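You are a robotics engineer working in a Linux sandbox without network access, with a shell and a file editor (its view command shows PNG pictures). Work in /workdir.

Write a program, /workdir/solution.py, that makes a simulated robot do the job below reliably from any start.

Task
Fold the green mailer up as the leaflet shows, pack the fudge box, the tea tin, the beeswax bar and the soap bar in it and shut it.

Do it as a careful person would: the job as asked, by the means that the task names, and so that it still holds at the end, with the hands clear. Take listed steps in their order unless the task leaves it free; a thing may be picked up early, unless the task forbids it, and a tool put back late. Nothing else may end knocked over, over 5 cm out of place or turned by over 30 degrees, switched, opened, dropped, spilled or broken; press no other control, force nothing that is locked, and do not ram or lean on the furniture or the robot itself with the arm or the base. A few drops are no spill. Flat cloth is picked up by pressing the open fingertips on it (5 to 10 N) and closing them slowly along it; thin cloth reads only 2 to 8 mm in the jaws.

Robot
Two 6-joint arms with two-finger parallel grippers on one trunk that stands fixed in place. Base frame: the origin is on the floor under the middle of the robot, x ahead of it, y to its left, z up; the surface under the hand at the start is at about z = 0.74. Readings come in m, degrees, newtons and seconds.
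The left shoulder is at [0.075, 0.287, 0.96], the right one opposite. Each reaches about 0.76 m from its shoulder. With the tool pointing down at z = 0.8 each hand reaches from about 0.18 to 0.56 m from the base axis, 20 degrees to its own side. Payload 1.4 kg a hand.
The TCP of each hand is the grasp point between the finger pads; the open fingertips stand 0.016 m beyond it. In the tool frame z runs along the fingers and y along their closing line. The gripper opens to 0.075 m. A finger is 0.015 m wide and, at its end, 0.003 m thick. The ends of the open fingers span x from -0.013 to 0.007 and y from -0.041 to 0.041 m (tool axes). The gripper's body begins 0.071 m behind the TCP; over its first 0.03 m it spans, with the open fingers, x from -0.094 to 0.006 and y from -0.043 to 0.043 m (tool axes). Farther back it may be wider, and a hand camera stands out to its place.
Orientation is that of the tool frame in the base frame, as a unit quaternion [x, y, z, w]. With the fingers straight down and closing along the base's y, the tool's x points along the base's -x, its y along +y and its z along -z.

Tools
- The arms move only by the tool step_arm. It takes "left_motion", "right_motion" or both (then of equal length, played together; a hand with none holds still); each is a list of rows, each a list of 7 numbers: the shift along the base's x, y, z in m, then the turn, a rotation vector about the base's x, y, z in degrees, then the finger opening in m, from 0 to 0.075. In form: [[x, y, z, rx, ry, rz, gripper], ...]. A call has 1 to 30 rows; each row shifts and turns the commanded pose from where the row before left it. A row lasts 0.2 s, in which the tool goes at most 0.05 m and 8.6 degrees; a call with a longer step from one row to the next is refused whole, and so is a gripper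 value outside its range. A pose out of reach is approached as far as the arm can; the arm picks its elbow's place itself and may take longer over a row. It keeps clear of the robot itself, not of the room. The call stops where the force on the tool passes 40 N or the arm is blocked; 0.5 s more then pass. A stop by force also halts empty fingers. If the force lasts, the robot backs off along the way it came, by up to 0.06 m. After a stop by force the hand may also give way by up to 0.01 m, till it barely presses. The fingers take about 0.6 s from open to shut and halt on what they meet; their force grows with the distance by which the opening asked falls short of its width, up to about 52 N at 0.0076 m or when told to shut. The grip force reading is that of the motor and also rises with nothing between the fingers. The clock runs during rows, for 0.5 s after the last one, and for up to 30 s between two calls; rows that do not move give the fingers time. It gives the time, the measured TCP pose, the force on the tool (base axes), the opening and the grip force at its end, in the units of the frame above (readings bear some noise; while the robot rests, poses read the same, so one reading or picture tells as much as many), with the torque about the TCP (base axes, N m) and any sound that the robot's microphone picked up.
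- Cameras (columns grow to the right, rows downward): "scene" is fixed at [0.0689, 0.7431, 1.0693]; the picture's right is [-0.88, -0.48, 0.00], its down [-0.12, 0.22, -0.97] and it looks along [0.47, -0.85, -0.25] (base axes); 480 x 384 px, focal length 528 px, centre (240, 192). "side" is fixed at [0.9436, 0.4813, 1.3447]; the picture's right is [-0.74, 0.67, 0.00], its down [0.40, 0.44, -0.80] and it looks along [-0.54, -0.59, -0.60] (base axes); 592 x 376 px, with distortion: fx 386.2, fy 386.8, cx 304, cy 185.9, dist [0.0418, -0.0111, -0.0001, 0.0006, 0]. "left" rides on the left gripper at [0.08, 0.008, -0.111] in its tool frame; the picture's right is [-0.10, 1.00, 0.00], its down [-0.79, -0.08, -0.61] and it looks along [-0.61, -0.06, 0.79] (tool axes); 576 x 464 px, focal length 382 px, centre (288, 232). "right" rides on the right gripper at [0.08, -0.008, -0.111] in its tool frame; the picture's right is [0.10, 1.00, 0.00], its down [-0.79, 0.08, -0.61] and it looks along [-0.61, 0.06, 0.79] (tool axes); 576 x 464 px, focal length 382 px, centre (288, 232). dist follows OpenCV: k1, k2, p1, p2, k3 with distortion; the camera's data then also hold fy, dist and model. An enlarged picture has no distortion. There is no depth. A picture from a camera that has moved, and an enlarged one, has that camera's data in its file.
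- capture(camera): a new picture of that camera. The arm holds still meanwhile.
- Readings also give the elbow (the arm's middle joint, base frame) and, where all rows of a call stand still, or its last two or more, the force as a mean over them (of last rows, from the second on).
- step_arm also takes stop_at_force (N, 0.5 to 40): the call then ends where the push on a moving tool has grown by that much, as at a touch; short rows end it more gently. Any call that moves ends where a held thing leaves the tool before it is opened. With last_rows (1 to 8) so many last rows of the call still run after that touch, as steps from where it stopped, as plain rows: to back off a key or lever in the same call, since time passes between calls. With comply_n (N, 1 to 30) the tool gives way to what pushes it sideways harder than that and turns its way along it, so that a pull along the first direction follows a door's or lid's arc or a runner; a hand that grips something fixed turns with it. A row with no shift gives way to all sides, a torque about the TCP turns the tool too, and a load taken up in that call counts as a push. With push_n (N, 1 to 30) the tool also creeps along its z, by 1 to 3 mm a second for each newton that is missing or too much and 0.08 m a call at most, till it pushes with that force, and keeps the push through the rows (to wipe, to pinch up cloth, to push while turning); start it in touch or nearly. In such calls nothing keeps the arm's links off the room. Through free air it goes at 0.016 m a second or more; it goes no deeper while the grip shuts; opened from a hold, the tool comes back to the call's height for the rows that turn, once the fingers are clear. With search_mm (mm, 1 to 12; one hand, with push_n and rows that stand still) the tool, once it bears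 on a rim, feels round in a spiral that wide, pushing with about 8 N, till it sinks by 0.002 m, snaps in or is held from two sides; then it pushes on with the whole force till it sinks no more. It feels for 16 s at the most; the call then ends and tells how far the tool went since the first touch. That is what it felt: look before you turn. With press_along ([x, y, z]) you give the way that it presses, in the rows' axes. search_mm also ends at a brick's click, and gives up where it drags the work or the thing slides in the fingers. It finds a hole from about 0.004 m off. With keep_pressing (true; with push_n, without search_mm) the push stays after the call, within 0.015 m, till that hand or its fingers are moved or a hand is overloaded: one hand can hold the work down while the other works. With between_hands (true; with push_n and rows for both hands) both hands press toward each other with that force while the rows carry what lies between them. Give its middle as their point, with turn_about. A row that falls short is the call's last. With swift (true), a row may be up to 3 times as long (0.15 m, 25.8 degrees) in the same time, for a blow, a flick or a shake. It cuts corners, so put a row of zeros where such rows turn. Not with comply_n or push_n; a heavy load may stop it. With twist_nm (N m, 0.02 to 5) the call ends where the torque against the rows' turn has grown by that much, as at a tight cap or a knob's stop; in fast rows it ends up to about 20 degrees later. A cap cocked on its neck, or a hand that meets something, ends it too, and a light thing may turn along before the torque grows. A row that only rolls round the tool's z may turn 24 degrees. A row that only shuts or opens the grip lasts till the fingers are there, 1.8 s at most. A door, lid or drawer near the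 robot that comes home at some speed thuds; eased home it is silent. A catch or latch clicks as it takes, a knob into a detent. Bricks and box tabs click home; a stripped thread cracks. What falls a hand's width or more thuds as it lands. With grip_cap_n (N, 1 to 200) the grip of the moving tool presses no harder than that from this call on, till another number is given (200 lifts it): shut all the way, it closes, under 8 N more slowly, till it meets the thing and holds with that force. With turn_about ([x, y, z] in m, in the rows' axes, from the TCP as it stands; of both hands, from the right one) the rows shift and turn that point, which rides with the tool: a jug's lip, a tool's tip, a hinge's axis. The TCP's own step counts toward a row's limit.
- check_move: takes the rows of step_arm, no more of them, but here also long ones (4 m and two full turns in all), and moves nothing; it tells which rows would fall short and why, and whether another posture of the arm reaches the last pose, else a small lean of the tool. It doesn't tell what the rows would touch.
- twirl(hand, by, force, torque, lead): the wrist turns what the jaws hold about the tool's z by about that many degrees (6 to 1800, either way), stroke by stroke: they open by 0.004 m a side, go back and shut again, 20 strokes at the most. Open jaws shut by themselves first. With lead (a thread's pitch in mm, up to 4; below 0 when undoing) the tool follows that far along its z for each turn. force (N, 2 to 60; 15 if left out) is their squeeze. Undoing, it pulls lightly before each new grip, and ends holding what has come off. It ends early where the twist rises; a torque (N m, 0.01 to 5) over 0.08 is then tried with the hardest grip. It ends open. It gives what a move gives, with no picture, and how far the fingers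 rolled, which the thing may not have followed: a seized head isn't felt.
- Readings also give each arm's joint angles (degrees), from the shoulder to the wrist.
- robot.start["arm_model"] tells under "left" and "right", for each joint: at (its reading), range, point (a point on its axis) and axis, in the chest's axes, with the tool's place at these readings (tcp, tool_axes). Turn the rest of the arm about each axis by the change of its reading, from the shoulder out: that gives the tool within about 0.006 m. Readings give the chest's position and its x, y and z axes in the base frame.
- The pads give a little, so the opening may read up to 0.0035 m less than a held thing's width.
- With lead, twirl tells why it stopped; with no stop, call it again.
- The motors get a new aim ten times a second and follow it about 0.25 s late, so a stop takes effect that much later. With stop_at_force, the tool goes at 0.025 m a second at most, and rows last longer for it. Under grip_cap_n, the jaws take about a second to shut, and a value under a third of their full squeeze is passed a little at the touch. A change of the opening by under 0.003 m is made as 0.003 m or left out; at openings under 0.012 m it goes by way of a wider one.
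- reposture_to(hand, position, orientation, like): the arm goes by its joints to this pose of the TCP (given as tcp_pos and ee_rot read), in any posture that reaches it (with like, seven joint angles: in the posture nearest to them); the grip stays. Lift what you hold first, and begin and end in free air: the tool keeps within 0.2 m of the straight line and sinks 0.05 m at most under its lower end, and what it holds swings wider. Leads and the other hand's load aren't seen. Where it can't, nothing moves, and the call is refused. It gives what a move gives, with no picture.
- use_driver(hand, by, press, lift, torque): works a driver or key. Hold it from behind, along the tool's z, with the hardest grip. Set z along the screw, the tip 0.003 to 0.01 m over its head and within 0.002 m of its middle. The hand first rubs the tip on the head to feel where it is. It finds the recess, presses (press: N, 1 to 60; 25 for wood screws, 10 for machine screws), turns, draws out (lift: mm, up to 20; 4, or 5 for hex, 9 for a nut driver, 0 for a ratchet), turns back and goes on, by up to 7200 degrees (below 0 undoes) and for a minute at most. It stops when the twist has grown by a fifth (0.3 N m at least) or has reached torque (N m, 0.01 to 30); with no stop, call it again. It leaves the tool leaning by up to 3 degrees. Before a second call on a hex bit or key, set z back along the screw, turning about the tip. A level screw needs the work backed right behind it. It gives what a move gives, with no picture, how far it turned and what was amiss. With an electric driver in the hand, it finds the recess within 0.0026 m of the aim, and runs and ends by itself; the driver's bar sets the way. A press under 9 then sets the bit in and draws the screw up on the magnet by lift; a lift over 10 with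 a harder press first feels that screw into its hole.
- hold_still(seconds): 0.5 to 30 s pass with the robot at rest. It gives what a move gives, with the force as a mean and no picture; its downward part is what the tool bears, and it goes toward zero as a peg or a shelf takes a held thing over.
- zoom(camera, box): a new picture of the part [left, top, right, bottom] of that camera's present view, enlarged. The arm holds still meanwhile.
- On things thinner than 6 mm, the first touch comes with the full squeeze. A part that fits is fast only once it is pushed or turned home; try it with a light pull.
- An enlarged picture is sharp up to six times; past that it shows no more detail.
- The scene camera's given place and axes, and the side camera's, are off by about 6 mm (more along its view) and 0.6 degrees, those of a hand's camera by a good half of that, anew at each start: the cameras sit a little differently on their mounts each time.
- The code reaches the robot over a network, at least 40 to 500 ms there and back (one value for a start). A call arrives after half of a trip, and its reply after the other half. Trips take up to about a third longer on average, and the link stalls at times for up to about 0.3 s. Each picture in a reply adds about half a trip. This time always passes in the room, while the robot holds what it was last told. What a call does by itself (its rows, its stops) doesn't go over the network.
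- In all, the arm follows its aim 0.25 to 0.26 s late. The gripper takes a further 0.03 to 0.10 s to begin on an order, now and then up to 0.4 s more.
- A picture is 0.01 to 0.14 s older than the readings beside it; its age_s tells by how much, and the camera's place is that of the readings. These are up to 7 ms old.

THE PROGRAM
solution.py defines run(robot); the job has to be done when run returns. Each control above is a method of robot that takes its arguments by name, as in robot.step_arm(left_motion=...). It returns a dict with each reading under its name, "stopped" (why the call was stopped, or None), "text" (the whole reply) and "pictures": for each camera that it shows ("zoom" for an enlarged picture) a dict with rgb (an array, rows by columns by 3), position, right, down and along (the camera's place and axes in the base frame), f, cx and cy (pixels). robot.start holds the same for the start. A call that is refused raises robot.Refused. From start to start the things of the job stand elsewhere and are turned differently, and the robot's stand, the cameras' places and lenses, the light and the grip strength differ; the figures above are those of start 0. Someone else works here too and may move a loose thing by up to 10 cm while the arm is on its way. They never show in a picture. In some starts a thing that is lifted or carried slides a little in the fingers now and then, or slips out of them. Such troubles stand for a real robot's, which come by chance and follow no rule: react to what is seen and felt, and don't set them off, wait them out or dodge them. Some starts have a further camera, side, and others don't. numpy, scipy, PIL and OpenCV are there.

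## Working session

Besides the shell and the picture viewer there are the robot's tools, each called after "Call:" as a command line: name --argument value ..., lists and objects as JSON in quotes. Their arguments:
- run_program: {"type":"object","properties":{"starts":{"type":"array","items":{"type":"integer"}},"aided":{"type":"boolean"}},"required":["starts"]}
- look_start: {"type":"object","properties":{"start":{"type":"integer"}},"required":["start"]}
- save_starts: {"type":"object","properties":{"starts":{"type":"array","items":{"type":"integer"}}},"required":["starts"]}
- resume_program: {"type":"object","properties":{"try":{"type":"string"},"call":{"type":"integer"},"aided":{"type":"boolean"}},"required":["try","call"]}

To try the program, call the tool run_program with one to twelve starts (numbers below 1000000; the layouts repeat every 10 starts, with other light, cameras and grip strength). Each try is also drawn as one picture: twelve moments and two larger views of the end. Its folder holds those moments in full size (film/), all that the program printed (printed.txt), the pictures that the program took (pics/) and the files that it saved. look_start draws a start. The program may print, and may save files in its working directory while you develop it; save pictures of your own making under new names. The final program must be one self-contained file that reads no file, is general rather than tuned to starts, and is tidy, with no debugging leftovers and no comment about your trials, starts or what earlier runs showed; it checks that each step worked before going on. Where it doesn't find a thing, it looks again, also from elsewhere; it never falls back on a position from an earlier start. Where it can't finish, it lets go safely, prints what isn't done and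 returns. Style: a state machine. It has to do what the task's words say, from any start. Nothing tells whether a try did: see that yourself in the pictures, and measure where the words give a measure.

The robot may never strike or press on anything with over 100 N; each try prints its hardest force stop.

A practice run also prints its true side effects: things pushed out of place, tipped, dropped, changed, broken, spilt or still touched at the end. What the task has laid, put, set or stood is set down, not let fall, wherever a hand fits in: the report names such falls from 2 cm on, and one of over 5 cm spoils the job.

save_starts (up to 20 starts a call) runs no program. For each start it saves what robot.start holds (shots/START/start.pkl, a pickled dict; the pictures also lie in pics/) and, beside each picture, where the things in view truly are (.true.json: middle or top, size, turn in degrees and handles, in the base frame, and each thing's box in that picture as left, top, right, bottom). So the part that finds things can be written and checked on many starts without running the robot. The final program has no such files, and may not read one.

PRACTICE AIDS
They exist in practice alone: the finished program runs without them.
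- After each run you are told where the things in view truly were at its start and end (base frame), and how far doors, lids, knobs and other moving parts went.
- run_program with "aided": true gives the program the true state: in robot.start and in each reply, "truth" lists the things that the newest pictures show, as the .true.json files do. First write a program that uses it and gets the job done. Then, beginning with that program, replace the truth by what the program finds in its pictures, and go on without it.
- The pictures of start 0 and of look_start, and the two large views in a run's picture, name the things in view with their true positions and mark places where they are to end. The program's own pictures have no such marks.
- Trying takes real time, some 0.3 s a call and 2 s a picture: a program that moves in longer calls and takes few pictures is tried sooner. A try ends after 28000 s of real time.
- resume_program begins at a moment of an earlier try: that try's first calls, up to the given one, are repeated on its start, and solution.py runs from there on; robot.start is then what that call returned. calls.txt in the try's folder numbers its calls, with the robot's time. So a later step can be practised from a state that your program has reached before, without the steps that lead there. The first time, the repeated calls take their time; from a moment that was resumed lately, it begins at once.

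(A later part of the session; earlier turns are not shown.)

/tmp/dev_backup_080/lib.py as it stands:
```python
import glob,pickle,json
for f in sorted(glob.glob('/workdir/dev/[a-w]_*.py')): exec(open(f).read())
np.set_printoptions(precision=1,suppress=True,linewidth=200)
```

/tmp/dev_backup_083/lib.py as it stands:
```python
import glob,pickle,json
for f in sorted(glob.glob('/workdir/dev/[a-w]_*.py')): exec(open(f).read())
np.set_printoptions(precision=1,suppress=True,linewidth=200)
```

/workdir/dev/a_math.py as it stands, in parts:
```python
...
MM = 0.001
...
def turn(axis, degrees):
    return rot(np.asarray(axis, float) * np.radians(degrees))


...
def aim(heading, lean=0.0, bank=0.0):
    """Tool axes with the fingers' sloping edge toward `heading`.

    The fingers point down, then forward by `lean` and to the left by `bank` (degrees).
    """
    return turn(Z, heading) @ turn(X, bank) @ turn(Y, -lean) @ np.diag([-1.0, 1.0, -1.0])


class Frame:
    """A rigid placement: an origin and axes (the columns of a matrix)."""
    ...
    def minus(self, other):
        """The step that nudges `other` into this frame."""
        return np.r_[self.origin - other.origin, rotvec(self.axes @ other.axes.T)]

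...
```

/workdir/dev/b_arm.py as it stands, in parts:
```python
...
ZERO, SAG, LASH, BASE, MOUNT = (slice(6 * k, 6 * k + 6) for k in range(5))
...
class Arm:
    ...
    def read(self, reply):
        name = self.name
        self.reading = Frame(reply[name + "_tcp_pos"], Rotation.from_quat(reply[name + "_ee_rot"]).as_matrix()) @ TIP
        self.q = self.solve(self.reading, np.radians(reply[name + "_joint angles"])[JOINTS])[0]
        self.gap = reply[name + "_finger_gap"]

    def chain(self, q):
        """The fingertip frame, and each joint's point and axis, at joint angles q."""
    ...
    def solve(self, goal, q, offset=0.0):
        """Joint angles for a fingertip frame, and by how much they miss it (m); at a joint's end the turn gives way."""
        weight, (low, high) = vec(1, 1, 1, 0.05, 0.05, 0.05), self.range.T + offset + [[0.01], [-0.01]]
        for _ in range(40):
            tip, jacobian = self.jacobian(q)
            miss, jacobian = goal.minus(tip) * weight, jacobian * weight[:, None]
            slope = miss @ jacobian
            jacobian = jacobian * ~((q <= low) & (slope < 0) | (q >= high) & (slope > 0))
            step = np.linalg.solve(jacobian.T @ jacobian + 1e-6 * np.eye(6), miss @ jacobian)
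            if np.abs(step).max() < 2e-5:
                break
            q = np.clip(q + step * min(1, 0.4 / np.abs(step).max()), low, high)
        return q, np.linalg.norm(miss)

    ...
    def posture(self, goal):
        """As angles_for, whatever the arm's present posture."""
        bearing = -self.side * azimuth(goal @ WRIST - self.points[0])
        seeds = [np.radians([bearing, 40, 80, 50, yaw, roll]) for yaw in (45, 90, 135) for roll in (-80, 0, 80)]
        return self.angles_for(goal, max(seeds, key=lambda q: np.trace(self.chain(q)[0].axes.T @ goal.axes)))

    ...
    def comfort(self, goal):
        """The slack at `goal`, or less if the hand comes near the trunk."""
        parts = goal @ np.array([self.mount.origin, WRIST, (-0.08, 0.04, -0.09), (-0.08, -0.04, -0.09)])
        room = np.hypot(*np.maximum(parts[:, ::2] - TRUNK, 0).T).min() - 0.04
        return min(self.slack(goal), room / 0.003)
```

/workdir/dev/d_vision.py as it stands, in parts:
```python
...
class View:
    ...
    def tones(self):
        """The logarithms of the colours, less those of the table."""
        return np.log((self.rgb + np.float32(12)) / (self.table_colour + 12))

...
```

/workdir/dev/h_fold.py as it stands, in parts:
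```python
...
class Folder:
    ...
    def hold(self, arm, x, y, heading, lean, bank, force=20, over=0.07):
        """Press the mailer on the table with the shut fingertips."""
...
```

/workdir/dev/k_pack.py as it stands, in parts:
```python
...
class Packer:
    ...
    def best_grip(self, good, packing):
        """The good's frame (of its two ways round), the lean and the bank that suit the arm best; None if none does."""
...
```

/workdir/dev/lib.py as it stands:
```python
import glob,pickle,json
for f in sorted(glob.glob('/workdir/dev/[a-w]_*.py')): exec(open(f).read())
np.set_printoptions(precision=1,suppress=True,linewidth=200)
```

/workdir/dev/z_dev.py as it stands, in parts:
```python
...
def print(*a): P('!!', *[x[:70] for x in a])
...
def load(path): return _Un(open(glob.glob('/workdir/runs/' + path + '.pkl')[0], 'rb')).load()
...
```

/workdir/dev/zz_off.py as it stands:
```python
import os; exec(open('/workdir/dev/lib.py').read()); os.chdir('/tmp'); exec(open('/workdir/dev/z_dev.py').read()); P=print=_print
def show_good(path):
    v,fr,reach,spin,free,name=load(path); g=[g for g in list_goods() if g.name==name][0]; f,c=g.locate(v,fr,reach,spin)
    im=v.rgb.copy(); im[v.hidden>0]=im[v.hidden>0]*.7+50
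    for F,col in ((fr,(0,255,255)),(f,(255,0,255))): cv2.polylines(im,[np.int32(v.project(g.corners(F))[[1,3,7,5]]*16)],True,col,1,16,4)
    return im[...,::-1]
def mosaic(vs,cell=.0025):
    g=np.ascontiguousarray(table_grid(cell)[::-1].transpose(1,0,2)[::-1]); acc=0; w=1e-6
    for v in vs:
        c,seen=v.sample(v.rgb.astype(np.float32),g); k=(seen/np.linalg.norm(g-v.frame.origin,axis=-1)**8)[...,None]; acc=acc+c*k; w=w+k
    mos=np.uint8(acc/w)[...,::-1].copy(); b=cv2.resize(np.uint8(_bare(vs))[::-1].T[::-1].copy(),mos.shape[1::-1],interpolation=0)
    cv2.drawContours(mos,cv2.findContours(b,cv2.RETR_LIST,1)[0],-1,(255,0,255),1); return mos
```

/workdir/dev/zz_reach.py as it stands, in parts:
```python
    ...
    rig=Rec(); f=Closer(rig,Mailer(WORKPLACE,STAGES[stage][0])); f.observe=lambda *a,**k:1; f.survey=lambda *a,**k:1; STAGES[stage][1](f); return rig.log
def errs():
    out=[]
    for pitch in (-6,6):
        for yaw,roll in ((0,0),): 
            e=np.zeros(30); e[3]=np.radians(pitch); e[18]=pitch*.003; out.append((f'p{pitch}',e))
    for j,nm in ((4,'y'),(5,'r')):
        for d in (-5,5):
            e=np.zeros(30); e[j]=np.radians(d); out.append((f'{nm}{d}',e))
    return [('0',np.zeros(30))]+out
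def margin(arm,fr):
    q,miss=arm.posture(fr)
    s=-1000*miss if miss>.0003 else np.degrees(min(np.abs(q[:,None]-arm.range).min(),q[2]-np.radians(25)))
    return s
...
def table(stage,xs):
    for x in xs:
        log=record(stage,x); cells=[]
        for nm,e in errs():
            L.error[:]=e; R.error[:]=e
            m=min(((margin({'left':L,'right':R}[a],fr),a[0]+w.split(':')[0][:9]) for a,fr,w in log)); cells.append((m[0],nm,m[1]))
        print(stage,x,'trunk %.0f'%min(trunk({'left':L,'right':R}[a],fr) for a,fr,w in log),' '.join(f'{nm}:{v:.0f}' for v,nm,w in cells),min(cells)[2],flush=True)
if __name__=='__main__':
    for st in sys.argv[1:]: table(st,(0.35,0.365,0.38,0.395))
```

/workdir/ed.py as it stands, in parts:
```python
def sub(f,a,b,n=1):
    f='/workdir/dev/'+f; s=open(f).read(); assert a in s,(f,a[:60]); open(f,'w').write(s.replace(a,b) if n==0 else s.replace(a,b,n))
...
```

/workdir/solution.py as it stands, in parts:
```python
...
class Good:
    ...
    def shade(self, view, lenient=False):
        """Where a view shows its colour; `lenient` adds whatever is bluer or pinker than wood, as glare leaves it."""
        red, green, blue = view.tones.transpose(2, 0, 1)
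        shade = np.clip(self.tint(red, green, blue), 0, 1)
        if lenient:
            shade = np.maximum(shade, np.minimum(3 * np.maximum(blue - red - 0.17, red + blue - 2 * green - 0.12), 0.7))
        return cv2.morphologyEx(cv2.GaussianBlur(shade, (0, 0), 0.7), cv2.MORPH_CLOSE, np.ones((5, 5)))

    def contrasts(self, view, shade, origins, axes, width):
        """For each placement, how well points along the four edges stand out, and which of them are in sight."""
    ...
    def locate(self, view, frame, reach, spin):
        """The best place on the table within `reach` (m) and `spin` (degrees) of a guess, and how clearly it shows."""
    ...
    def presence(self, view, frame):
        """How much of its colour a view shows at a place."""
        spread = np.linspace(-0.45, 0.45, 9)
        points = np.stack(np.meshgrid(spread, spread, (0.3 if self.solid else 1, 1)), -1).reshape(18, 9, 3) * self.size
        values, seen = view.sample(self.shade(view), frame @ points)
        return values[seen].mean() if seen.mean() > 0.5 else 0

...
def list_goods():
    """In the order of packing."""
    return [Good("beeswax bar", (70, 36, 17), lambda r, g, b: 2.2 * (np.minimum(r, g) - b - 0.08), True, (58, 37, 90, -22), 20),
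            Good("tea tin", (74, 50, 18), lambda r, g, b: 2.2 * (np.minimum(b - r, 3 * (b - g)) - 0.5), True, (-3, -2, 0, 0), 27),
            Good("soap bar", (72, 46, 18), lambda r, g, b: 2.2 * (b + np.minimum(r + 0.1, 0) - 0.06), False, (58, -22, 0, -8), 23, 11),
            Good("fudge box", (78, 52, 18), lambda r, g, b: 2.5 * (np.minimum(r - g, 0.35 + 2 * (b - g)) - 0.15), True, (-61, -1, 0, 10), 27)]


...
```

```bash
cd /workdir; cat > /tmp/a.py <<'E'
exec(open('/workdir/dev/zz_off.py').read())
for c in (226,246,277):
    job,TT=load(f'093_start33/c_{c}')
    for a in job.rig.arms.values():
        print(c,a.name,'q',np.degrees(a.q),'cmd',np.degrees(a.command),'want',np.degrees(a.wanted),'trim',np.degrees(a.trim), 'elbow',a.chain(a.q)[1][2]*1000)
a=job.rig.left; print(np.degrees(a.error[SAG]),a.error[BASE][:3]*1000,np.degrees(a.error[BASE][3:]), a.error[MOUNT][:3]*1000,np.degrees(a.error[MOUNT][3:]))
for r in ('093_start33/c_217','093_start31/c_639','092_start4/c_631','093_start32/c_381','093_start30/c_124'):
  job,TT=load(r)
  for a in job.rig.arms.values():
    fr=Frame((0.4,a.side*.1,.8),aim(0)); q=a.posture(fr)[0]; d=fr.minus(a.chain(q)[0]); print(r,a.name,'true-read',d[:3]*1000,np.degrees(d[3:]))
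E
python3 /tmp/a.py; ./lv 093_start33 250 280 200
```

```text
226 left q [11.5 81.6 24.1 86.9 66.2 -2.8] cmd [11.7 79.3 26.5 85.6 66.5 -2.7] want [11.5 80.1 25.2 86.6 66.2 -2.8] trim [ 0.   0.2 -0.8  0.6 -0.1 -0.1] elbow [335.5 243.9 998.4]
226 right q [11.2 70.4 44.7 74.5 68.2 -3.9] cmd [11.4 70.7 45.  74.2 68.5 -3.6] want [11.1 69.9 45.6 74.2 68.  -4.1] trim [ 0.  -0.3 -0.3  0.2 -0.1 -0.1] elbow [ 323.5 -247.7 1048.7]
246 left q [11.6 81.5 25.7 87.4 66.1 -2.8] cmd [11.6 81.4 24.7 87.3 65.6 -3.1] want [11.6 80.1 25.2 86.5 66.1 -2.8] trim [ 0.   0.2 -0.8  0.6 -0.1 -0.1] elbow [335.3 243.4 999.1]
246 right q [11.1 70.1 45.  74.8 68.4 -4.1] cmd [11.3 70.6 45.2 74.4 68.6 -3.8] want [11.  69.6 46.3 73.9 68.1 -4.1] trim [ 0.  -0.3 -0.3  0.2 -0.1 -0.1] elbow [ 323.3 -248.4 1049.8]
277 left q [   6.1   40.9  149.   -51.9   37.3 -106.1] cmd [   6.1   40.9  149.   -51.9   37.3 -106.1] want [   6.1   40.9  149.   -51.9   37.3 -106.1] trim [ 0.  -0.2 -0.1  0.  -0.   0. ] elbow [ 251.8  279.7 1159.5]
277 right q [   5.2   41.3  151.8  -57.1   37.1 -107.4] cmd [   5.2   41.3  151.8  -57.1   37.1 -107.4] want [   5.2   41.3  151.8  -57.1   37.1 -107.4] trim [ 0.  -0.2 -0.1  0.1 -0.  -0.1] elbow [ 253.4 -282.4 1158.4]
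[0.  0.  0.  0.6 0.5 0. ] [-15.4   8.1   0.9] [ 0.1  0.1 -0.2] [ 0.1 -2.3  0.1] [0.2 0.2 0.1]
093_start33/c_217 left true-read [ 7.  -3.8 -1.7] [-1.  -5.3  2.1]
093_start33/c_217 right true-read [10.1  7.5 -0.5] [ 1.2 -2.4 -2.9]
093_start31/c_639 left true-read [ 3.9  8.4 -0.7] [ 2.5  1.7 -2.5]
093_start31/c_639 right true-read [3.7 3.5 2. ] [ 0.8 -1.9  0.1]
092_start4/c_631 left true-read [-6.9 19.9 -1.8] [2.4 3.8 0.9]
092_start4/c_631 right true-read [-6.7  5.6 -0.6] [1.4 0.5 2.2]
093_start32/c_381 left true-read [ 0.6 19.1  0.2] [ 0.8  1.7 -2.2]
093_start32/c_381 right true-read [-0.3  8.5  1.3] [-1.3 -1.   1.5]
093_start30/c_124 left true-read [-7.3 11.9  0. ] [ 1.8 -1.2 -3.2]
093_start30/c_124 right true-read [-9.7  7.3  2.4] [-0.1  1.4  2.3]
 [251] .stand_back travel lr | 374 -6 742 -90.0 RfE=-5 LfE=-5
 see 383 -2 -90 t0 err [9 4] 0 sh 0.78 front=82 back=23 LfE=-5 RfE=-5
 [258] .take_back_ears travel lr | 374 -6 742 -90.0 
 [259] .take_back_ears l [-149.2 89.8 13.5] m[-3 -7 -12] r3 g59.9 F11 ; r [147.2 99.4 27.8] m[1 2 2] r0 g59.9 F7 | 374 -6 742 -90.0 
 [265] .take_back_ears l [-148. 91.9 14.3] m[-4 -5 1] r2 g59.9 P[0 1 -3] F5 ; r [145.8 97.8 13.8] m[2 1 1] r0 g59.9 P[0 0 -3] F6 | 374 -6 742 -90.0 
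 [266] .take_back_ears l [-136.5 91.9 6.5] m[-2 -5 -8] r2 g60.2 P[3 2 0] F11 ; r [135. 97.9 13.9] m[1 1 0] r0 g60.2 P[-3 0 -1] F8 | 375 -7 741 -91.0 
 [267] .take_back_ears l [-124.5 91.5 49.9] m[2 6 7] r2 g60.2 P[3 -2 -1] F14 ; r [125.5 88.7 43.6] m[-1 3 1] r1 g60.2 P[-3 0 0] F11 | 362 -17 742 -84.0 LbE=13 RbE=32
 [268] .take_back_ears l [-108.9 72.7 56.3] m[1 -5 -4] r1 g60.2 P[1 1 2] F7 ; r [104.9 80. 60.7] m[-5 2 1] r1 g60.2 P[-1 0 0] F7 | 372 -24 743 -88.0 t1 LbE=37 RbE=74 back=22
 [269] .take_back_ears l [-115.3 78.4 58. ] m[9 -2 2] r1 g14.0 P[1 0 0] F3 ; r [116.9 81.2 57.8] m[-7 1 2] r1 g13.7 P[-1 0 0] F5 | 378 -10 744 -92.0 t1 RbE=75 LbE=68 back=23
 [270] .take_back_ears l [-124.5 90.2 46.2] m[-2 3 -3] r1 g14.0 P[1 0 -1] F7 ; r [126.1 87.8 45.5] m[4 0 -4] r1 g13.7 P[-1 0 0] F8 | 386 -9 742 -93.0 RbE=61 LbE=55
 [271] .take_back_ears l [-119.4 86.9 50.1] m[3 -1 1] r1 g2.2 F3 ; r [124.9 89.3 45.8] m[3 2 -4] r1 g2.0 F1 | 389 -12 743 -89.0 t1 RbE=67 LbE=65
 [272] .overfold l [-114.8 82.9 75. ] m[11 19 22] r7 g2.2 P[-2 -3 -5] F6 ; r [127.7 55.5 45.6] m[2 -8 -8] r2 g2.0 P[0 0 1] F4 | 370 -14 743 -86.0 t1 RbE=62 LbE=56
 [273] .overfold l [-145.7 54.3 46.8] m[-3 -3 -3] r2 g2.2 P[0 0 -2] F4 ; r [140.5 56.3 49.4] m[2 0 -1] r2 g2.2 P[0 -1 -2] F2 | 380 -7 751 -90.0 t8 RbE=32 LbE=31
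 [274] .overfold l [-153.5 72.8 45.7] m[-5 5 -6] r2 g2.0 P[-1 -2 -2] F3 ; r [145.5 71. 49. ] m[2 4 -3] r2 g2.0 P[1 -2 -2] F4 | 376 -6 754 -90.0 t11 RbE=-8 LbE=-8
 [275] .overfold l [-152.8 40.5 24.3] m[-6 -12 -18] r3 g2.0 P[-3 -1 -3] F4 ; r [143.7 35.9 27.7] m[1 -16 -15] r3 g2.2 P[2 0 -4] F4 | 343 -6 741 -91.0 RbE=-16 LbE=-15
 [276] .overfold l [-152.2 31.8 24.9] m[-5 -6 -7] r3 g2.2 P[2 1 -12] F18 ; r [143.8 28.1 28.2] m[2 -10 -4] r2 g2.2 P[-3 4 -14] F19 | 343 -6 742 -90.0 RbE=-16 LbE=-16
 [277] stopped in row 4 (right hand): the arm was blocked (reset) [0.5, 0.1, 2.3] [-0.5, 0.0, 5.3]
!! raise back: the arm stopped short: stopped in row 4 (right hand): the 
STOPPED at raise_back
```

```bash
cd /workdir; python3 - <<'E'
from ed import *
s=open('/workdir/dev/zz_reach.py').read()
a=s.index('def errs'); b=s.index('def margin')
s=s[:a]+'''J33=load('093_start33/c_217')[0].rig; J4=load('092_start4/c_631')[0].rig
def errs():
    m=np.tile([-1,1,1,1,-1,-1],5)*1.; m[6:18]=1; m[18:]=[1,-1,1,-1,1,-1,1,-1,1,-1,1,-1]
    e=J33.left.error.copy(); e[4:6]=0; e[19]=0; e[21:]=0
    f=J4.left.error.copy(); f[4:6]=0; f[19]=0; f[21:]=0
    return [('0',np.zeros(30)),('33',e),('33+',e*1.25),('4+',f*1.5)]
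'''+s[b:]
s=s.replace("q[2]-np.radians(25)","q[2]-np.radians(35)").replace("' '.join(f'{nm}:{v:.0f}' for v,nm,w in cells),min(cells)[2]","' '.join(f'{nm}:{v:.0f}'+(w if v<3 else '') for v,nm,w in cells)").replace("w.split(':')[0][:9]","w[-14:]").replace("(0.35,0.365,0.38,0.395)","(0.355,0.37,0.385)")
open('/workdir/dev/zz_reach.py','w').write(s)
E
sed -n '/def solve(self, goal/,/return q, np/p' dev/b_arm.py >/dev/null; python3 - <<'E'
from ed import *
import os; os.chdir('/workdir')
sub('dev/b_arm.py','''            slope = miss @ jacobian
            jacobian = jacobian * ~((q <= low) & (slope < 0) | (q >= high) & (slope > 0))
            step = np.linalg.solve(jacobian.T @ jacobian + 1e-6 * np.eye(6), miss @ jacobian)
''','''            step = np.zeros(6)
            for _ in range(2):
                jacobian = jacobian * ~((q <= low) & (step < 0) | (q >= high) & (step > 0))
                step = np.linalg.solve(jacobian.T @ jacobian + 1e-6 * np.eye(6), miss @ jacobian)
''')
E
cat ed.py; cat dev/lib.py; time (for s in "start_front raise_front raise_back ears roll1"  "start_tuck finish_tuck start_wings finish_wings shut_lid"; do OMP_NUM_THREADS=1 python3 dev/zz_reach.py $s > "/tmp/q_${s%% *}.txt" 2>&1 & done; wait); cat /tmp/q_*.txt
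```

```text
def sub(f,a,b,n=1):
    f='/workdir/dev/'+f; s=open(f).read(); assert a in s,(f,a[:60]); open(f,'w').write(s.replace(a,b) if n==0 else s.replace(a,b,n))
def between(f,a,b,new):
    f='/workdir/dev/'+f; s=open(f).read(); i=s.index(a); j=s.index(b,i+1) if b else len(s); open(f,'w').write(s[:i]+new+s[j:])
import glob,pickle,json
for f in sorted(glob.glob('/workdir/dev/[a-w]_*.py')): exec(open(f).read())
np.set_printoptions(precision=1,suppress=True,linewidth=200)
start_front 0.355 trunk -9 0:14 33:11 33+:10 4+:13
start_front 0.37 trunk 2 0:15 33:11 33+:10 4+:15
start_front 0.385 trunk 16 0:15 33:11 33+:10 4+:17
raise_front 0.355 trunk 22 0:15 33:14 33+:14 4+:13
raise_front 0.37 trunk 35 0:14 33:14 33+:13 4+:15
raise_front 0.385 trunk 49 0:14 33:13 33+:13 4+:14
raise_back 0.355 trunk 84 0:6 33:5 33+:5 4+:6
raise_back 0.37 trunk 99 0:5 33:5 33+:5 4+:6
raise_back 0.385 trunk 114 0:5 33:2l_back_ears:219 33+:-2l_back_ears:219 4+:5
ears 0.355 trunk 6 0:4 33:6 33+:6 4+:3rfold_ear:282
ears 0.37 trunk 17 0:6 33:8 33+:6 4+:5
ears 0.385 trunk 29 0:9 33:4 33+:1lfold_ear:279 4+:7
roll1 0.355 trunk 30 0:27 33:26 33+:24 4+:23
roll1 0.37 trunk 44 0:30 33:23 33+:21 4+:27
roll1 0.385 trunk 55 0:28 33:20 33+:19 4+:30
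start_tuck 0.355 trunk 97 0:-7rstart_tuck:19 33:-5rstart_tuck:19 33+:-4rstart_tuck:19 4+:-107lstart_tuck:19
start_tuck 0.37 trunk 109 0:-6rstart_tuck:19 33:-4rstart_tuck:19 33+:-4rstart_tuck:19 4+:-107lstart_tuck:19
start_tuck 0.385 trunk 122 0:-5rstart_tuck:19 33:-3rstart_tuck:19 33+:-3rstart_tuck:19 4+:-8rstart_tuck:19
finish_tuck 0.355 trunk 248 0:16 33:12 33+:10 4+:16
finish_tuck 0.37 trunk 263 0:16 33:10 33+:9 4+:16
finish_tuck 0.385 trunk 276 0:15 33:6 33+:4 4+:17
start_wings 0.355 trunk 56 0:10 33:12 33+:13 4+:9
start_wings 0.37 trunk 71 0:13 33:15 33+:16 4+:11
start_wings 0.385 trunk 86 0:16 33:17 33+:15 4+:14
finish_wings 0.355 trunk 199 0:14 33:11 33+:9 4+:13
finish_wings 0.37 trunk 214 0:15 33:7 33+:5 4+:14
finish_wings 0.385 trunk 229 0:12 33:3 33+:1rinish_wings:98 4+:14
shut_lid 0.355 trunk 39 0:18 33:18 33+:16 4+:17
shut_lid 0.37 trunk 50 0:20 33:14 33+:11 4+:19
shut_lid 0.385 trunk 62 0:18 33:8 33+:6 4+:21Traceback (most recent call last):
  File "<stdin>", line 3, in <module>
  File "/workdir/ed.py", line 2, in sub
    f='/workdir/dev/'+f; s=open(f).read(); assert a in s,(f,a[:60]); open(f,'w').write(s.replace(a,b) if n==0 else s.replace(a,b,n))
                           ~~~~^^^
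FileNotFoundError: [Errno 2] No such file or directory: '/workdir/dev/dev/b_arm.py'

real	0m9.173s
user	0m13.193s
sys	0m0.092s
```

```bash
cd /workdir; python3 - <<'E'
from ed import *
sub('b_arm.py','''            slope = miss @ jacobian
            jacobian = jacobian * ~((q <= low) & (slope < 0) | (q >= high) & (slope > 0))
            step = np.linalg.solve(jacobian.T @ jacobian + 1e-6 * np.eye(6), miss @ jacobian)
''','''            step = np.zeros(6)
            for _ in range(2):
                jacobian = jacobian * ~((q <= low) & (step < 0) | (q >= high) & (step > 0))
                step = np.linalg.solve(jacobian.T @ jacobian + 1e-6 * np.eye(6), miss @ jacobian)
''')
E
python3 dev/zz_reach.py raise_back start_tuck; ./lg 093_start31 220 | sed -n '/== fold_ears/,/== pack/p' | head -30; ./lb 093_start3[02] 160 | uniq | head -60
```

```text
raise_back 0.355 trunk 84 0:6 33:5 33+:5 4+:6
raise_back 0.37 trunk 99 0:5 33:5 33+:5 4+:6
raise_back 0.385 trunk 114 0:5 33:2l_back_ears:219 33+:-2l_back_ears:219 4+:5
start_tuck 0.355 trunk 97 0:-7rstart_tuck:19 33:-5rstart_tuck:19 33+:-4rstart_tuck:19 4+:-9rstart_tuck:19
start_tuck 0.37 trunk 109 0:-6rstart_tuck:19 33:-4rstart_tuck:19 33+:-4rstart_tuck:19 4+:-8rstart_tuck:19
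start_tuck 0.385 trunk 122 0:-5rstart_tuck:19 33:-3rstart_tuck:19 33+:-3rstart_tuck:19 4+:-8rstart_tuck:19
== fold_ears @300
 see 381 -1 -90 t0 err [6 1] -0 sh 0.72 front=75 back=64 LfE=-6 LbE=16 RfE=80 RbE=78
== fold_ears @326
 see 381 -1 -90 t0 err [6 1] -0 sh 0.66 front=74 back=63 LfE=81 LbE=77 RfE=80 RbE=78
== fold_ears @353
== roll_sides @353
 see 382 4 -88 t0 err [5 2] 1 sh 0.61 front=85 back=63 LfE=81 LbE=77 RfE=80 RbE=77 Router=40
 see 385 5 -87 t0 err [5 2] 1 sh 0.61 front=84 back=88 LfE=80 LbE=77 RfE=90 RbE=90 Router=91 Rtop=90(79) Rinner=90(100)
== roll_sides @400
 [411] heard: click, click
 see 396 3 -82 t0 err [6 4] 1 sh 0.61 front=86 back=87 LfE=80 LbE=76 RfE=90 RbE=90 Router=90 Rtop=90(79) Rinner=90(100)
== roll_sides @422
 [440] heard: click, click
 see 403 0 -83 t0 err [6 2] 0 sh 0.61 front=87 back=88 LfE=90 LbE=90 Louter=91 Ltop=90(80) Linner=90(99) RfE=90 RbE=90 Router=90 Rtop=90(79) Rinner=90(100)
== roll_sides @448
== pack @448
# 093_start30
 wake@0 calibrate@3
 [7] blank [439 10] -147 | 453 0 741 -147.0 
 calibrate@36 find_goods@36
 scan bees [ 378 -446] 80 e[-8 8] 0; tea [583 255] -1 e[-4 10] -0; soap [ 285 -315] -1 e[-8 9] 0; fudg [395 292] -11 e[-5 10] -1;
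 find_goods@53 clear_table@53
!! clear table: there is no free place for the soap bar
 clear_table@61
!! clear table: there is no free place for the soap bar
 clear_table@64
!! clear table: there is no free place for the soap bar
 clear_table@67
!! clear table: there is no free place for the soap bar
 clear_table@70
!! clear table: there is no free place for the soap bar
 clear_table@73
!! clear table: there is no free place for the soap bar
 clear_table@76
!! clear table: there is no free place for the soap bar
 clear_table@79
!! clear table: there is no free place for the soap bar
 clear_table@82
!! clear table: there is no free place for the soap bar
 clear_table@85
!! clear table: there is no free place for the soap bar
 clear_table@88
!! clear table: there is no free place for the soap bar
 clear_table@91
!! clear table: there is no free place for the soap bar
 clear_table@94
!! clear table: there is no free place for the soap bar
 clear_table@97
!! clear table: there is no free place for the soap bar
 clear_table@100
!! clear table: there is no free place for the soap bar
 clear_table@103
!! clear table: there is no free place for the soap bar
 clear_table@106
!! clear table: there is no free place for the soap bar
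 clear_table@109
!! clear table: there is no free place for the soap bar
 clear_table@112
!! clear table: there is no free place for the soap bar
 clear_table@115
!! clear table: there is no free place for the soap bar
 clear_table@118
!! clear table: there is no free place for the soap bar
 clear_table@121
!! clear table: there is no free place for the soap bar
 clear_table@124
!! clear table: there is no free place for the soap bar
!! Not done: gave up at 'clear table'; that step and all later ones remai

# 093_start32
 wake@0 calibrate@3
 [7] blank [361 111] -114 | 363 98 741 -114.0 
 calibrate@37 find_goods@37
 scan bees [ 427 -219] -57 e[3 8] 1; tea [618 359] -84 e[ 3 16] 0; soap [ 523 -253] 48 e[ 3 10] -0; fudg [329 483] 78 e[ 0 19] 0;
 find_goods@53 clear_table@53
!! clear table: the beeswax bar is not where it was
```

```bash
cd /workdir; ./lw 093_start31 400 423 200; cat > /tmp/a.py <<'E'
exec(open('/workdir/dev/zz_off.py').read())
vs,T=load('093_start30/scan_*'); m=mosaic(vs)
g=show_good('093_start32/g_56')
m=cv2.resize(m,None,fx=1.3,fy=1.3); h=max(m.shape[0],g.shape[0])
pad=lambda a: np.pad(a,((0,h-a.shape[0]),(0,0),(0,0)))
cv2.imwrite('/tmp/m.png',np.hstack([pad(m),pad(g)]))
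E
python3 /tmp/a.py; ./lg 093_start32 | sed -n 8,16p
```

```text
 [401] .pinch travel l | 380 3 741 -88.0
 [402] .pinch l [-122.8 -2.7 77.1] m[-2 0 -2] r0 g40.0 F3 | 380 3 741 -88.0
 [403] .pinch l [-115.2 19.5 39. ] m[0 -4 -3] r1 g40.0 F4 | 380 3 741 -88.0
 [404] .pinch l [-114.4 20.7 40. ] m[1 -2 -2] r1 g2.0 F2 | 380 2 742 -88.0
 [405] .hold_back_wall l [-104.5 20.1 38.5] m[0 1 0] r1 g2.0 P[-1 0 -11] F14 | 383 4 742 -86.0
 [406] .roll_side travel r | 383 4 742 -86.0
 [407] .roll_side r [128.1 -7.4 106.8] m[1 1 -1] r0 g0.0 F2 | 383 4 742 -86.0
 [408] .begin_roll r [99. -11.6 80.8] m[0 -4 -4] r1 g45.0 P[1 -1 1] F2 | 383 4 742 -86.0
 [409] .roll_side l [-106.3 22.5 41.2] m[-1 0 -1] r0 g2.0 P[0 -1 -4] F8 | 383 4 742 -86.0
 [410] .end_roll r [112.4 -15.7 7.4] m[13 -8 -3] r3 g31.8 P[0 1 -1] F6 | 383 4 741 -86.0
 [411] heard: click, click
 [411] .end_roll r [108.2 -13.3 7.7] m[3 -5 -1] r1 g8.6 F4 | 384 3 742 -86.0
 [412] .end_roll r [107.1 -14. 7.7] m[1 -6 -1] r1 g9.0 F6 | 384 3 742 -86.0
 [413] .end_roll r [109. -12.6 7.5] m[3 -5 -1] r1 g9.0 F4 | 384 3 742 -86.0
 [414] .end_roll r [107.7 -10.2 8.4] m[2 -2 0] r1 g30.0 F1 | 384 3 742 -86.0
 [415] .end_roll r [105.6 -36.6 77.8] m[0 2 1] r1 g30.0 F3 | 384 3 742 -86.0
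 [416] .roll_side l [-113.9 23.3 41.7] m[1 0 0] r0 g2.0 P[0 -1 -5] F4 | 384 3 742 -86.0
 [417] .release l [-116.9 22.8 40.6] m[-2 0 -2] r0 g2.0 F2 | 390 0 742 -83.0
 [418] .release l [-117.3 23. 40.6] m[-3 0 -2] r0 g30.0 F2 | 390 -1 741 -83.0
 [419] .release l [-123.5 -1.8 103.4] m[-3 1 0] r0 g30.0 F5 | 390 -1 741 -83.0
 [420] .stand_back travel lr | 390 -1 741 -83.0
 see 396 3 -82 t0 err [6 4] 1 sh 0.61
== roll_sides @422
 [423] .raise_side travel l | 390 -1 741 -83.0
 scan bees [ 427 -219] -57 e[3 8] 1; tea [618 359] -84 e[ 3 16] 0; soap [ 523 -253] 48 e[ 3 10] -0; fudg [329 483] 78 e[ 0 19] 0;
== find_goods @53
== clear_table @53
 loc bees [ 422 -220] -58 e[-2 7] 0 c0.00 d[-1 -4]
!! clear table: the beeswax bar is not where it was
== clear_table @56
 scan bees [ 426 -217] -58 e[ 2 10] 0;
== clear_table @81
 loc bees [ 422 -220] -58 e[-2 7] 0 c0.00 d[ 1 -5]
```

View /tmp/m.png

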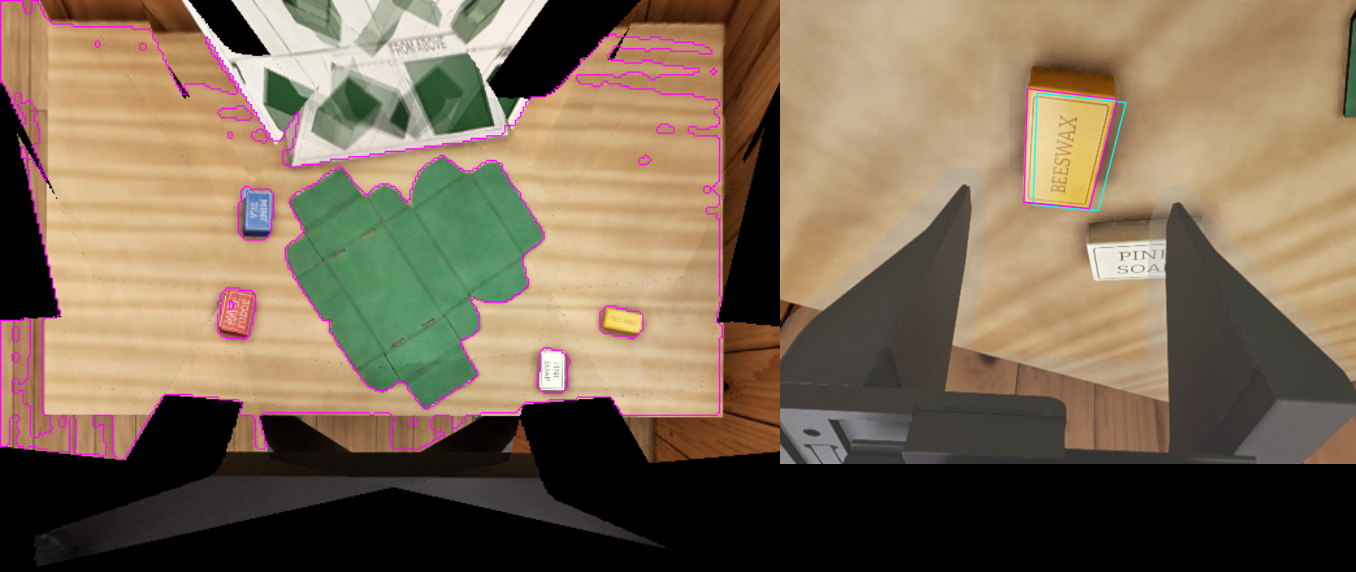

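```bash
cd /workdir; ./lw 093_start31 385 400 200 | grep -v 'release\|stand'; cat > /tmp/a.py <<'E'
exec(open('/workdir/dev/zz_off.py').read())
v,fr,reach,spin,free,name=load('093_start32/g_56'); g=list_goods()[0]; f,c=g.locate(v,fr,reach,spin)
sh=g.shade(v,True); (c,),(s,)=g.contrasts(v,sh,f.origin[None],f.axes[None],6*MM); print(np.round(c*100).astype(int),s.sum(1),g.presence(v,f),v.table_colour)
cv2.imwrite('/tmp/m.png',np.hstack([np.uint8(sh*255),np.uint8(g.shade(v)*255)])[:330])
for p in ((290,150),(290,80),(200,100),(380,100),(290,230)): print(v.rgb[p[1],p[0]],np.round(v.tones[p[1],p[0]]*100))
job,TT=load('093_start30/c_53'); p=job.packer; g=p.goods[2]; print(p.best_grip(g,False)[1:])
arm=job.rig.right
for fr in (g.frame,g.frame@Frame(axes=turn(Z,180))): print([(l,round(arm.comfort(fr@g.hold(l)))) for l in range(-10,45,9)])
E
python3 /tmp/a.py; cat /tmp/t1.py
```

```text
 [385] .end_roll r [105.4 -9.2 7.1] m[0 -1 -2] r1 g9.2 F3 | 380 3 742 -87.0
 [386] .end_roll r [106.8 -8.6 7.6] m[1 -1 -1] r1 g8.4 F3 | 380 3 742 -87.0
 [387] .end_roll r [106.2 -9. 7.7] m[1 -1 -1] r1 g9.0 F3 | 380 3 742 -87.0
 [388] .end_roll r [106.3 -9.1 7.4] m[1 -1 -1] r1 g9.0 F2 | 380 3 742 -87.0
 [389] .end_roll r [106.2 -9.1 7.5] m[1 -1 -1] r1 g8.4 F5 | 380 3 742 -87.0
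 [390] .end_roll r [106.3 -9.1 7.5] m[1 -1 -1] r1 g9.0 F4 | 380 3 742 -87.0
 [391] .end_roll r [106.1 -9.1 7.5] m[0 -1 -1] r1 g9.0 F3 | 380 3 742 -87.0
 [392] .end_roll r [107.7 -9.2 7.9] m[2 -1 -1] r1 g30.0 F3 | 380 3 742 -87.0
 [393] .end_roll r [105.5 -38. 76.8] m[0 1 0] r0 g30.0 F3 | 380 3 742 -87.0
 [394] .roll_side l [-114. 24. 42.6] m[1 1 0] r1 g2.0 P[0 -1 -5] F7 | 380 3 742 -87.0
 see 385 5 -87 t0 err [5 2] 1 sh 0.61
== roll_sides @400
[[ 95  98  95  81  64  37  17   7   4   3]
 [ 61  48  48  54  68  76  85  92  97  99]
 [100 100  99  96  96  96  96  96  95  93]
 [  2   0   0   0   0   0   0   0   0   0]] [10 10 10 10] 0.37787005 [213. 187. 143.]
[233 202 113] [  9.   7. -22.]
[118  66   9] [ -55.  -94. -200.]
[192 168 132] [-10. -10.  -7.]
[174 142 101] [-19. -26. -32.]
[188 160 124] [-12. -15. -13.]
(-10, 0)
[(-10, 12), (-1, 4), (8, -3), (17, -10), (26, -13), (35, -13), (44, -13)]
[(-10, -30), (-1, -33), (8, -36), (17, -38), (26, -41), (35, -44), (44, -47)]
exec(open('/workdir/dev/zz_off.py').read())
import sys
pat=sys.argv[1]
for f in sorted(glob.glob(f'/workdir/runs/{pat}/g_*.pkl')):
    v,fr,reach,spin,free,name=load(f[14:-4])
    if free and free[1]==2: continue
    g=[g for g in list_goods() if g.name==name][0]; fr2,c=g.locate(v,fr,reach,spin); print(f[14:-4],name[:4],f'c{c:.2f} p{g.presence(v,fr2):.2f}',np.round(fr2.origin[:2]*1000),round(fr2.yaw))
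for f in sorted(glob.glob(f'/workdir/runs/{pat}/scan_*.pkl'))[:int(sys.argv[2])]:
    vs,TT=load(f[14:-4]); G=list_goods(); out=[]; t0=time.time()
    for g in sorted(G,key=lambda g:not g.solid):
        g.frame=g.sight(vs,G); t=TT.get(g.name)
        out.append(g.name[:4]+(' none' if g.frame is None else f" {np.round((g.frame.origin[:2]-t['centre'][:2])*1000).astype(int)} {(g.frame.yaw-t['yaw']+90)%180-90:.0f}" if t else ' ?'))
    print(f[14:-4],*out,f'{time.time()-t0:.0f}s')
```

View /tmp/m.png

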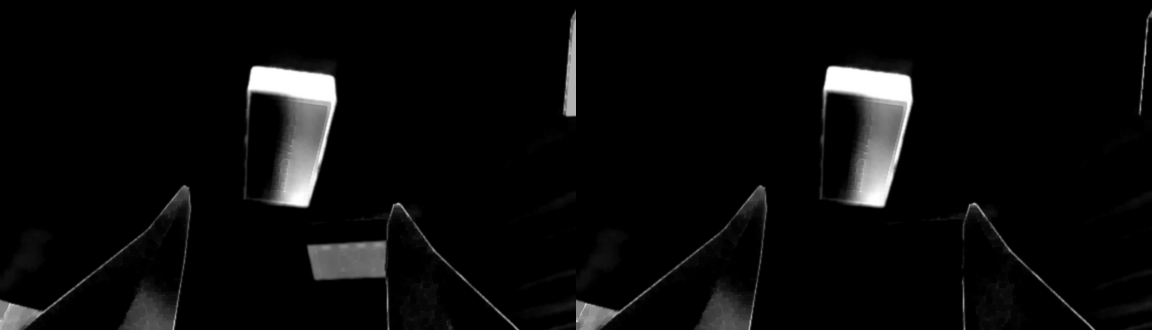

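```bash
cd /workdir; ./lv 093_start31 374 386 260; grep -h heard runs/09[0-3]*/log.txt | sed 's/  */ /g' | tr '\n' ';'; for d in runs/08[5-9]* runs/09[0-2]*; do echo -n "$(basename $d): "; grep -B2 'heard: click' $d/log.txt | grep -o 'end_roll [lr] \[[^]]*\]\|heard.*' | tr '\n' ' '; echo; done | grep heard | tail -8
```

```text
 [374] .pinch l [-123.3 38. 100.8] m[-1 1 0] r0 g40.0 F1 | 377 2 741 -89.0 LbE=76 LfE=81 back=63 front=85
 [375] .pinch l [-117.8 45.4 57.4] m[-2 1 1] r0 g40.0 F2 | 377 2 741 -89.0 LbE=76 LfE=81 back=63 front=85
 [376] .pinch l [-116. 45. 56.2] m[0 0 -1] r0 g2.0 F4 | 381 0 742 -87.0 LbE=75 LfE=81 back=63 front=85
 [377] .hold_back_wall l [-102.4 21. 40.3] m[2 2 1] r1 g2.0 P[0 1 -12] F14 | 382 0 742 -86.0 LbE=87 LfE=81 back=92 front=85
 [378] .roll_side travel r | 382 0 742 -86.0 LbE=87 LfE=81 back=92 front=85
 [379] .roll_side r [203.3 -8.1 53.6] m[1 0 -2] r0 g0.0 F3 | 382 0 742 -86.0 LbE=87 LfE=81 Router=37 RfE=80
 [380] .begin_roll r [101.5 -5.7 86.2] m[3 2 1] r1 g44.8 P[-2 0 -2] F4 | 382 0 742 -86.0 Rinner=27 Rtop=18 LbE=87 LfE=81 RfE=90 Router=90 RbE=90 Rwing=-5
 [381] .roll_side l [-105. 22.1 42.5] m[0 0 0] r0 g2.0 P[0 0 -5] F8 | 382 1 741 -86.0 Rinner=27 Rtop=18 LbE=87 LfE=81 RfE=90 Router=90 RbE=90
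 [382] .end_roll r [99.9 -6.4 10.4] m[1 2 0] r1 g31.6 P[2 0 1] F3 | 380 1 741 -86.0 Rinner=73 Router=89 RfE=90 LbE=88 Rtop=89 LfE=81 RbE=90
 [383] .end_roll r [106.3 -9.1 10. ] m[1 -1 1] r1 g8.4 F6 | 380 3 742 -87.0 Router=90 Rinner=105 RfE=90 LbE=89 Rtop=75 LfE=81 RbE=90
 [384] .end_roll r [105.8 -9.4 10. ] m[0 -1 1] r1 g9.0 F4 | 380 3 742 -87.0 Router=90 Rinner=105 RfE=90 LbE=89 Rtop=75 LfE=81 RbE=90
 [385] .end_roll r [105.4 -9.2 7.1] m[0 -1 -2] r1 g9.2 F3 | 380 3 742 -87.0 Router=90 Rinner=100 RfE=90 LbE=89 Rtop=80 LfE=81 RbE=90
 [386] .end_roll r [106.8 -8.6 7.6] m[1 -1 -1] r1 g8.4 F3 | 380 3 742 -87.0 Router=90 Rinner=101 RfE=90 LbE=89 Rtop=80 LfE=81 RbE=90
 [411] heard: click, click; [440] heard: click, click;089_start4: end_roll r [104.7  -7.1  14. ] end_roll r [105.1  -6.9  13.9] heard: click, click end_roll l [-97.7  -4.4  17.1] end_roll l [-98.4  -3.7  17.2] heard: click, click 
```

```bash
cd /workdir; ./lv 093_start31 407 413 260 | sed -E 's/ (LfE|LbE|RfE|RbE)=[0-9-]*//g';  ./lv 093_start31 434 443 260 | sed -E 's/ (LfE|LbE|RfE|RbE)=[0-9-]*//g'; grep -n "tab" -i runs/093_start31/printed.txt | head; for d in runs/0[5-9]*; do n=$(grep -c 'end_roll.* g[89]\.' $d/log.txt 2>/dev/null); [ "${n:-0}" -gt 0 ] && echo -n "$(basename $d):$n/$(grep -c 'heard.*click' $d/log.txt) "; done
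```

```text
 [407] .roll_side r [128.1 -7.4 106.8] m[1 1 -1] r0 g0.0 F2 | 383 4 742 -86.0 Rtop=79 Router=90 Rinner=100
 [408] .begin_roll r [99. -11.6 80.8] m[0 -4 -4] r1 g45.0 P[1 -1 1] F2 | 383 4 742 -86.0 Rtop=79 Rinner=100 Router=90
 [409] .roll_side l [-106.3 22.5 41.2] m[-1 0 -1] r0 g2.0 P[0 -1 -4] F8 | 383 4 742 -86.0 Rtop=79 Rinner=100 Router=90
 [410] .end_roll r [112.4 -15.7 7.4] m[13 -8 -3] r3 g31.8 P[0 1 -1] F6 | 383 4 741 -86.0 Router=90 Rinner=100 Rtop=79
 [411] heard: click, click
 [411] .end_roll r [108.2 -13.3 7.7] m[3 -5 -1] r1 g8.6 F4 | 384 3 742 -86.0 Router=90 Rinner=100 Rtop=80
 [412] .end_roll r [107.1 -14. 7.7] m[1 -6 -1] r1 g9.0 F6 | 384 3 742 -86.0 Router=90 Rinner=100 Rtop=80
 [413] .end_roll r [109. -12.6 7.5] m[3 -5 -1] r1 g9.0 F4 | 384 3 742 -86.0 Router=90 Rinner=100 Rtop=80
 [434] .raise_side r [57.2 -62.5 40.8] m[2 4 1] r1 g2.4 P[-1 -1 -13] F15 ; l [-130.9 -8.4 107.1] m[-1 0 0] r0 g0.0 P[2 0 -1] F4 | 397 -4 742 -84.0 Linner=6 Ltop=10 front=90 Rinner=100 Rtop=79 Router=90 Louter=71
 [435] .raise_side l [-111.4 -9.9 103. ] m[-1 -2 -1] r1 g12.8 P[1 1 -1] F5 | 397 -4 742 -84.0 Linner=6 Ltop=10 front=90 Rinner=100 Rtop=79 Router=90 Louter=85
 [436] .roll_side l [-99.8 -7.6 86.5] m[-1 0 1] r1 g45.2 P[2 1 -3] F5 ; r [57.7 -63. 40.8] m[2 4 1] r1 g2.4 P[-1 0 -11] F9 | 397 -4 741 -84.0 Linner=13 Ltop=19 front=89 Louter=90 Rinner=100 Rtop=79 Router=90
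 [437] .end_roll l [-94.1 -5.2 13.7] m[5 3 3] r2 g31.8 P[-2 0 -1] F4 | 397 -4 742 -84.0 Linner=63 Louter=89 Ltop=98 front=89 Rinner=100 Rtop=79 Router=90
 [438] .end_roll l [-101.6 -6.7 12.8] m[4 1 4] r1 g8.4 F5 | 397 -3 742 -83.0 Louter=90 Linner=107 Ltop=73 front=89 Rinner=100 Rtop=79 Router=90
 [439] .end_roll l [-100.7 -7.5 12.9] m[5 1 4] r1 g9.0 F5 | 397 -3 742 -83.0 Louter=90 Linner=107 Ltop=73 front=89 Rinner=100 Rtop=79 Router=90
 [440] heard: click, click
 [440] .end_roll l [-102.5 -6.4 7. ] m[3 2 -2] r1 g9.2 F5 | 397 -3 742 -83.0 Louter=90 Linner=100 Ltop=80 front=89 Rinner=100 Rtop=79 Router=90
 [441] .end_roll l [-101.6 -4.8 11.4] m[4 3 3] r1 g30.2 F3 | 397 -3 742 -83.0 Louter=90 Linner=99 Ltop=80 front=89 Rinner=100 Rtop=79 Router=90
 [442] .end_roll l [-106.2 -38. 77.7] m[-1 1 0] r1 g30.2 F3 | 397 -3 742 -83.0 Ltop=80 front=89 Linner=99 Louter=90 Rinner=100 Rtop=79 Router=90
 [443] .release r [57.9 -64.9 38.9] m[3 3 0] r1 g2.4 F2 | 397 -2 742 -83.0 Ltop=80 front=89 Linner=99 Louter=90 Rinner=100 Rtop=79 Router=90
089_start4:6/2 093_start31:15/2 
```

```bash
cd /workdir; grep -l 'click' runs/*/log.txt runs/*/printed.txt 2>/dev/null | tr '\n' ' '; echo; for f in $(grep -l 'click' runs/0[4-8]*/log.txt runs/0[4-8]*/printed.txt 2>/dev/null | tail -9); do echo "# $f"; grep -B1 -A1 'click' $f | grep -v '^--' | sed -E 's/  */ /g; s/ (LfE|LbE|RfE|RbE|front|back)=[0-9-]*//g' | cut -c1-200 | head -8; done
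```

```text
runs/069_start0/log.txt runs/071_start0/log.txt runs/072_start0/log.txt runs/073_start0/log.txt runs/089_start4/log.txt runs/093_start31/log.txt 
# runs/069_start0/log.txt
273 ease r at [103.2 -7.2 12.3] miss [-2.5 0.8 3.5] r0 g10.5 F 0.4 outer=90 top=79 inner=100 tilt 0
 [274] heard: click, click
274 shut r at [103.7 -6.9 12.3] miss [-1.9 1.1 3.5] r0 g8.4 F 51.9 outer=90 top=80 inner=100 tilt 0
# runs/071_start0/log.txt
266 cap r at [103. -6.9 12.4] miss [-2.7 1.1 3.6] r0 g9.0 F 13.4 outer=90 top=71 inner=109 tilt 0 [-3.8, -3.1, 1.5]
 [267] heard: click, click
267 down r at [100.9 -4.5 9.5] miss [-4.7 3.3 2.6] r1 g9.2 F 10.0 outer=90 top=80 inner=100 tilt 0 [0.0, -0.9, 16.3]
# runs/072_start0/log.txt
 [267] heard: click, click
True
# runs/073_start0/log.txt
[300] l at [-100.9 -4. 13.5] miss [4.7 4. 4.8] r1 g9.0 [393, -6, 742] -93.0 Louter=90 Lfront ear=90 Linner=108 Ltop=72 Lback ear=90 Rfront ear=90 Rinner=99 Rtop=81 Router=90
 [301] heard: click, click
[301] l at [-100.8 -4.2 7.2] miss [ 4.8 3.8 -1.5] r1 g9.2 [393, -6, 742] -93.0 Lfront ear=90 Louter=90 Linner=100 Ltop=81 Lback ear=90 Rfront ear=90 Rinner=99 Rtop=81 Router=90
# runs/089_start4/log.txt
 [369] .end_roll r [105.1 -6.9 13.9] m[-1 1 5] r1 g9.1 F5 | 392 -5 741 -89.0 Router=90 Rinner=107 Rtop=73
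 [370] heard: click, click
 [370] .end_roll r [104.8 -7.1 12. ] m[-1 1 3] r1 g9.2 F3 | 392 -5 742 -89.0 Router=90 Rinner=100 Rtop=81
 [392] .end_roll l [-98.4 -3.7 17.2] m[7 4 8] r2 g9.1 F5 | 416 -23 742 -82.0 Louter=90 Linner=108 Ltop=72 Rinner=99 Rtop=80 Router=90
 [393] heard: click, click
 [393] .end_roll l [-98.4 -3. 16.4] m[7 5 8] r2 g9.2 F4 | 416 -23 742 -82.0 Louter=90 Linner=100 Ltop=81 Rinner=99 Rtop=80 Router=90
```

```bash
cd /workdir; cat > /tmp/a.py <<'E'
exec(open('/workdir/dev/zz_off.py').read())
for c in (400,422,448,639):
    job,TT=load(f'093_start31/c_{c}')
    print(c,[(k[13:],t['now']) for k,t in TT.items() if 'top' in k or 'inner' in k or 'outer' in k])
print({k:v for k,v in TT['green mailer right inner wall'].items()}); print(TT['green mailer']); print(TT['green mailer lid'])
E
python3 /tmp/a.py
```

```text
400 [('left outer wall', 0.3), ('left wall top', -0.0), ('left inner wall', -0.0), ('right outer wall', 89.6), ('right wall top', 78.9), ('right inner wall', 100.3)]
422 [('left outer wall', 0.4), ('left wall top', -0.0), ('left inner wall', -0.0), ('right outer wall', 89.6), ('right wall top', 79.3), ('right inner wall', 99.9)]
448 [('left outer wall', 89.6), ('left wall top', 80.3), ('left inner wall', 99.0), ('right outer wall', 89.6), ('right wall top', 79.3), ('right inner wall', 100.0)]
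639 [('left outer wall', 89.6), ('left wall top', 80.3), ('left inner wall', 99.0), ('right outer wall', 89.7), ('right wall top', 79.2), ('right inner wall', 100.0)]
{'name': 'green mailer right inner wall', 'centre': [0.386, -0.103, 0.775], 'handles': [[0.386, -0.103, 0.752]], 'moves': 'turns', 'axis': [-1.0, 0.01, 0.0], 'pivot': [0.386, -0.104, 0.806], 'now': 100.0, 'shut_open': [90.0, 0.0]}
{'name': 'green mailer', 'centre': [0.386, -0.002, 0.741], 'size': [0.216, 0.133, 0.003], 'yaw': -90.0, 'tilt': 0, 'foot_top_z': [0.74, 0.743]}
{'name': 'green mailer lid', 'centre': [0.387, -0.002, 0.808], 'moves': 'turns', 'axis': [-0.01, -1.0, 0.0], 'pivot': [0.452, -0.003, 0.804], 'now': 85.6, 'shut_open': [90.0, 0.0]}
```

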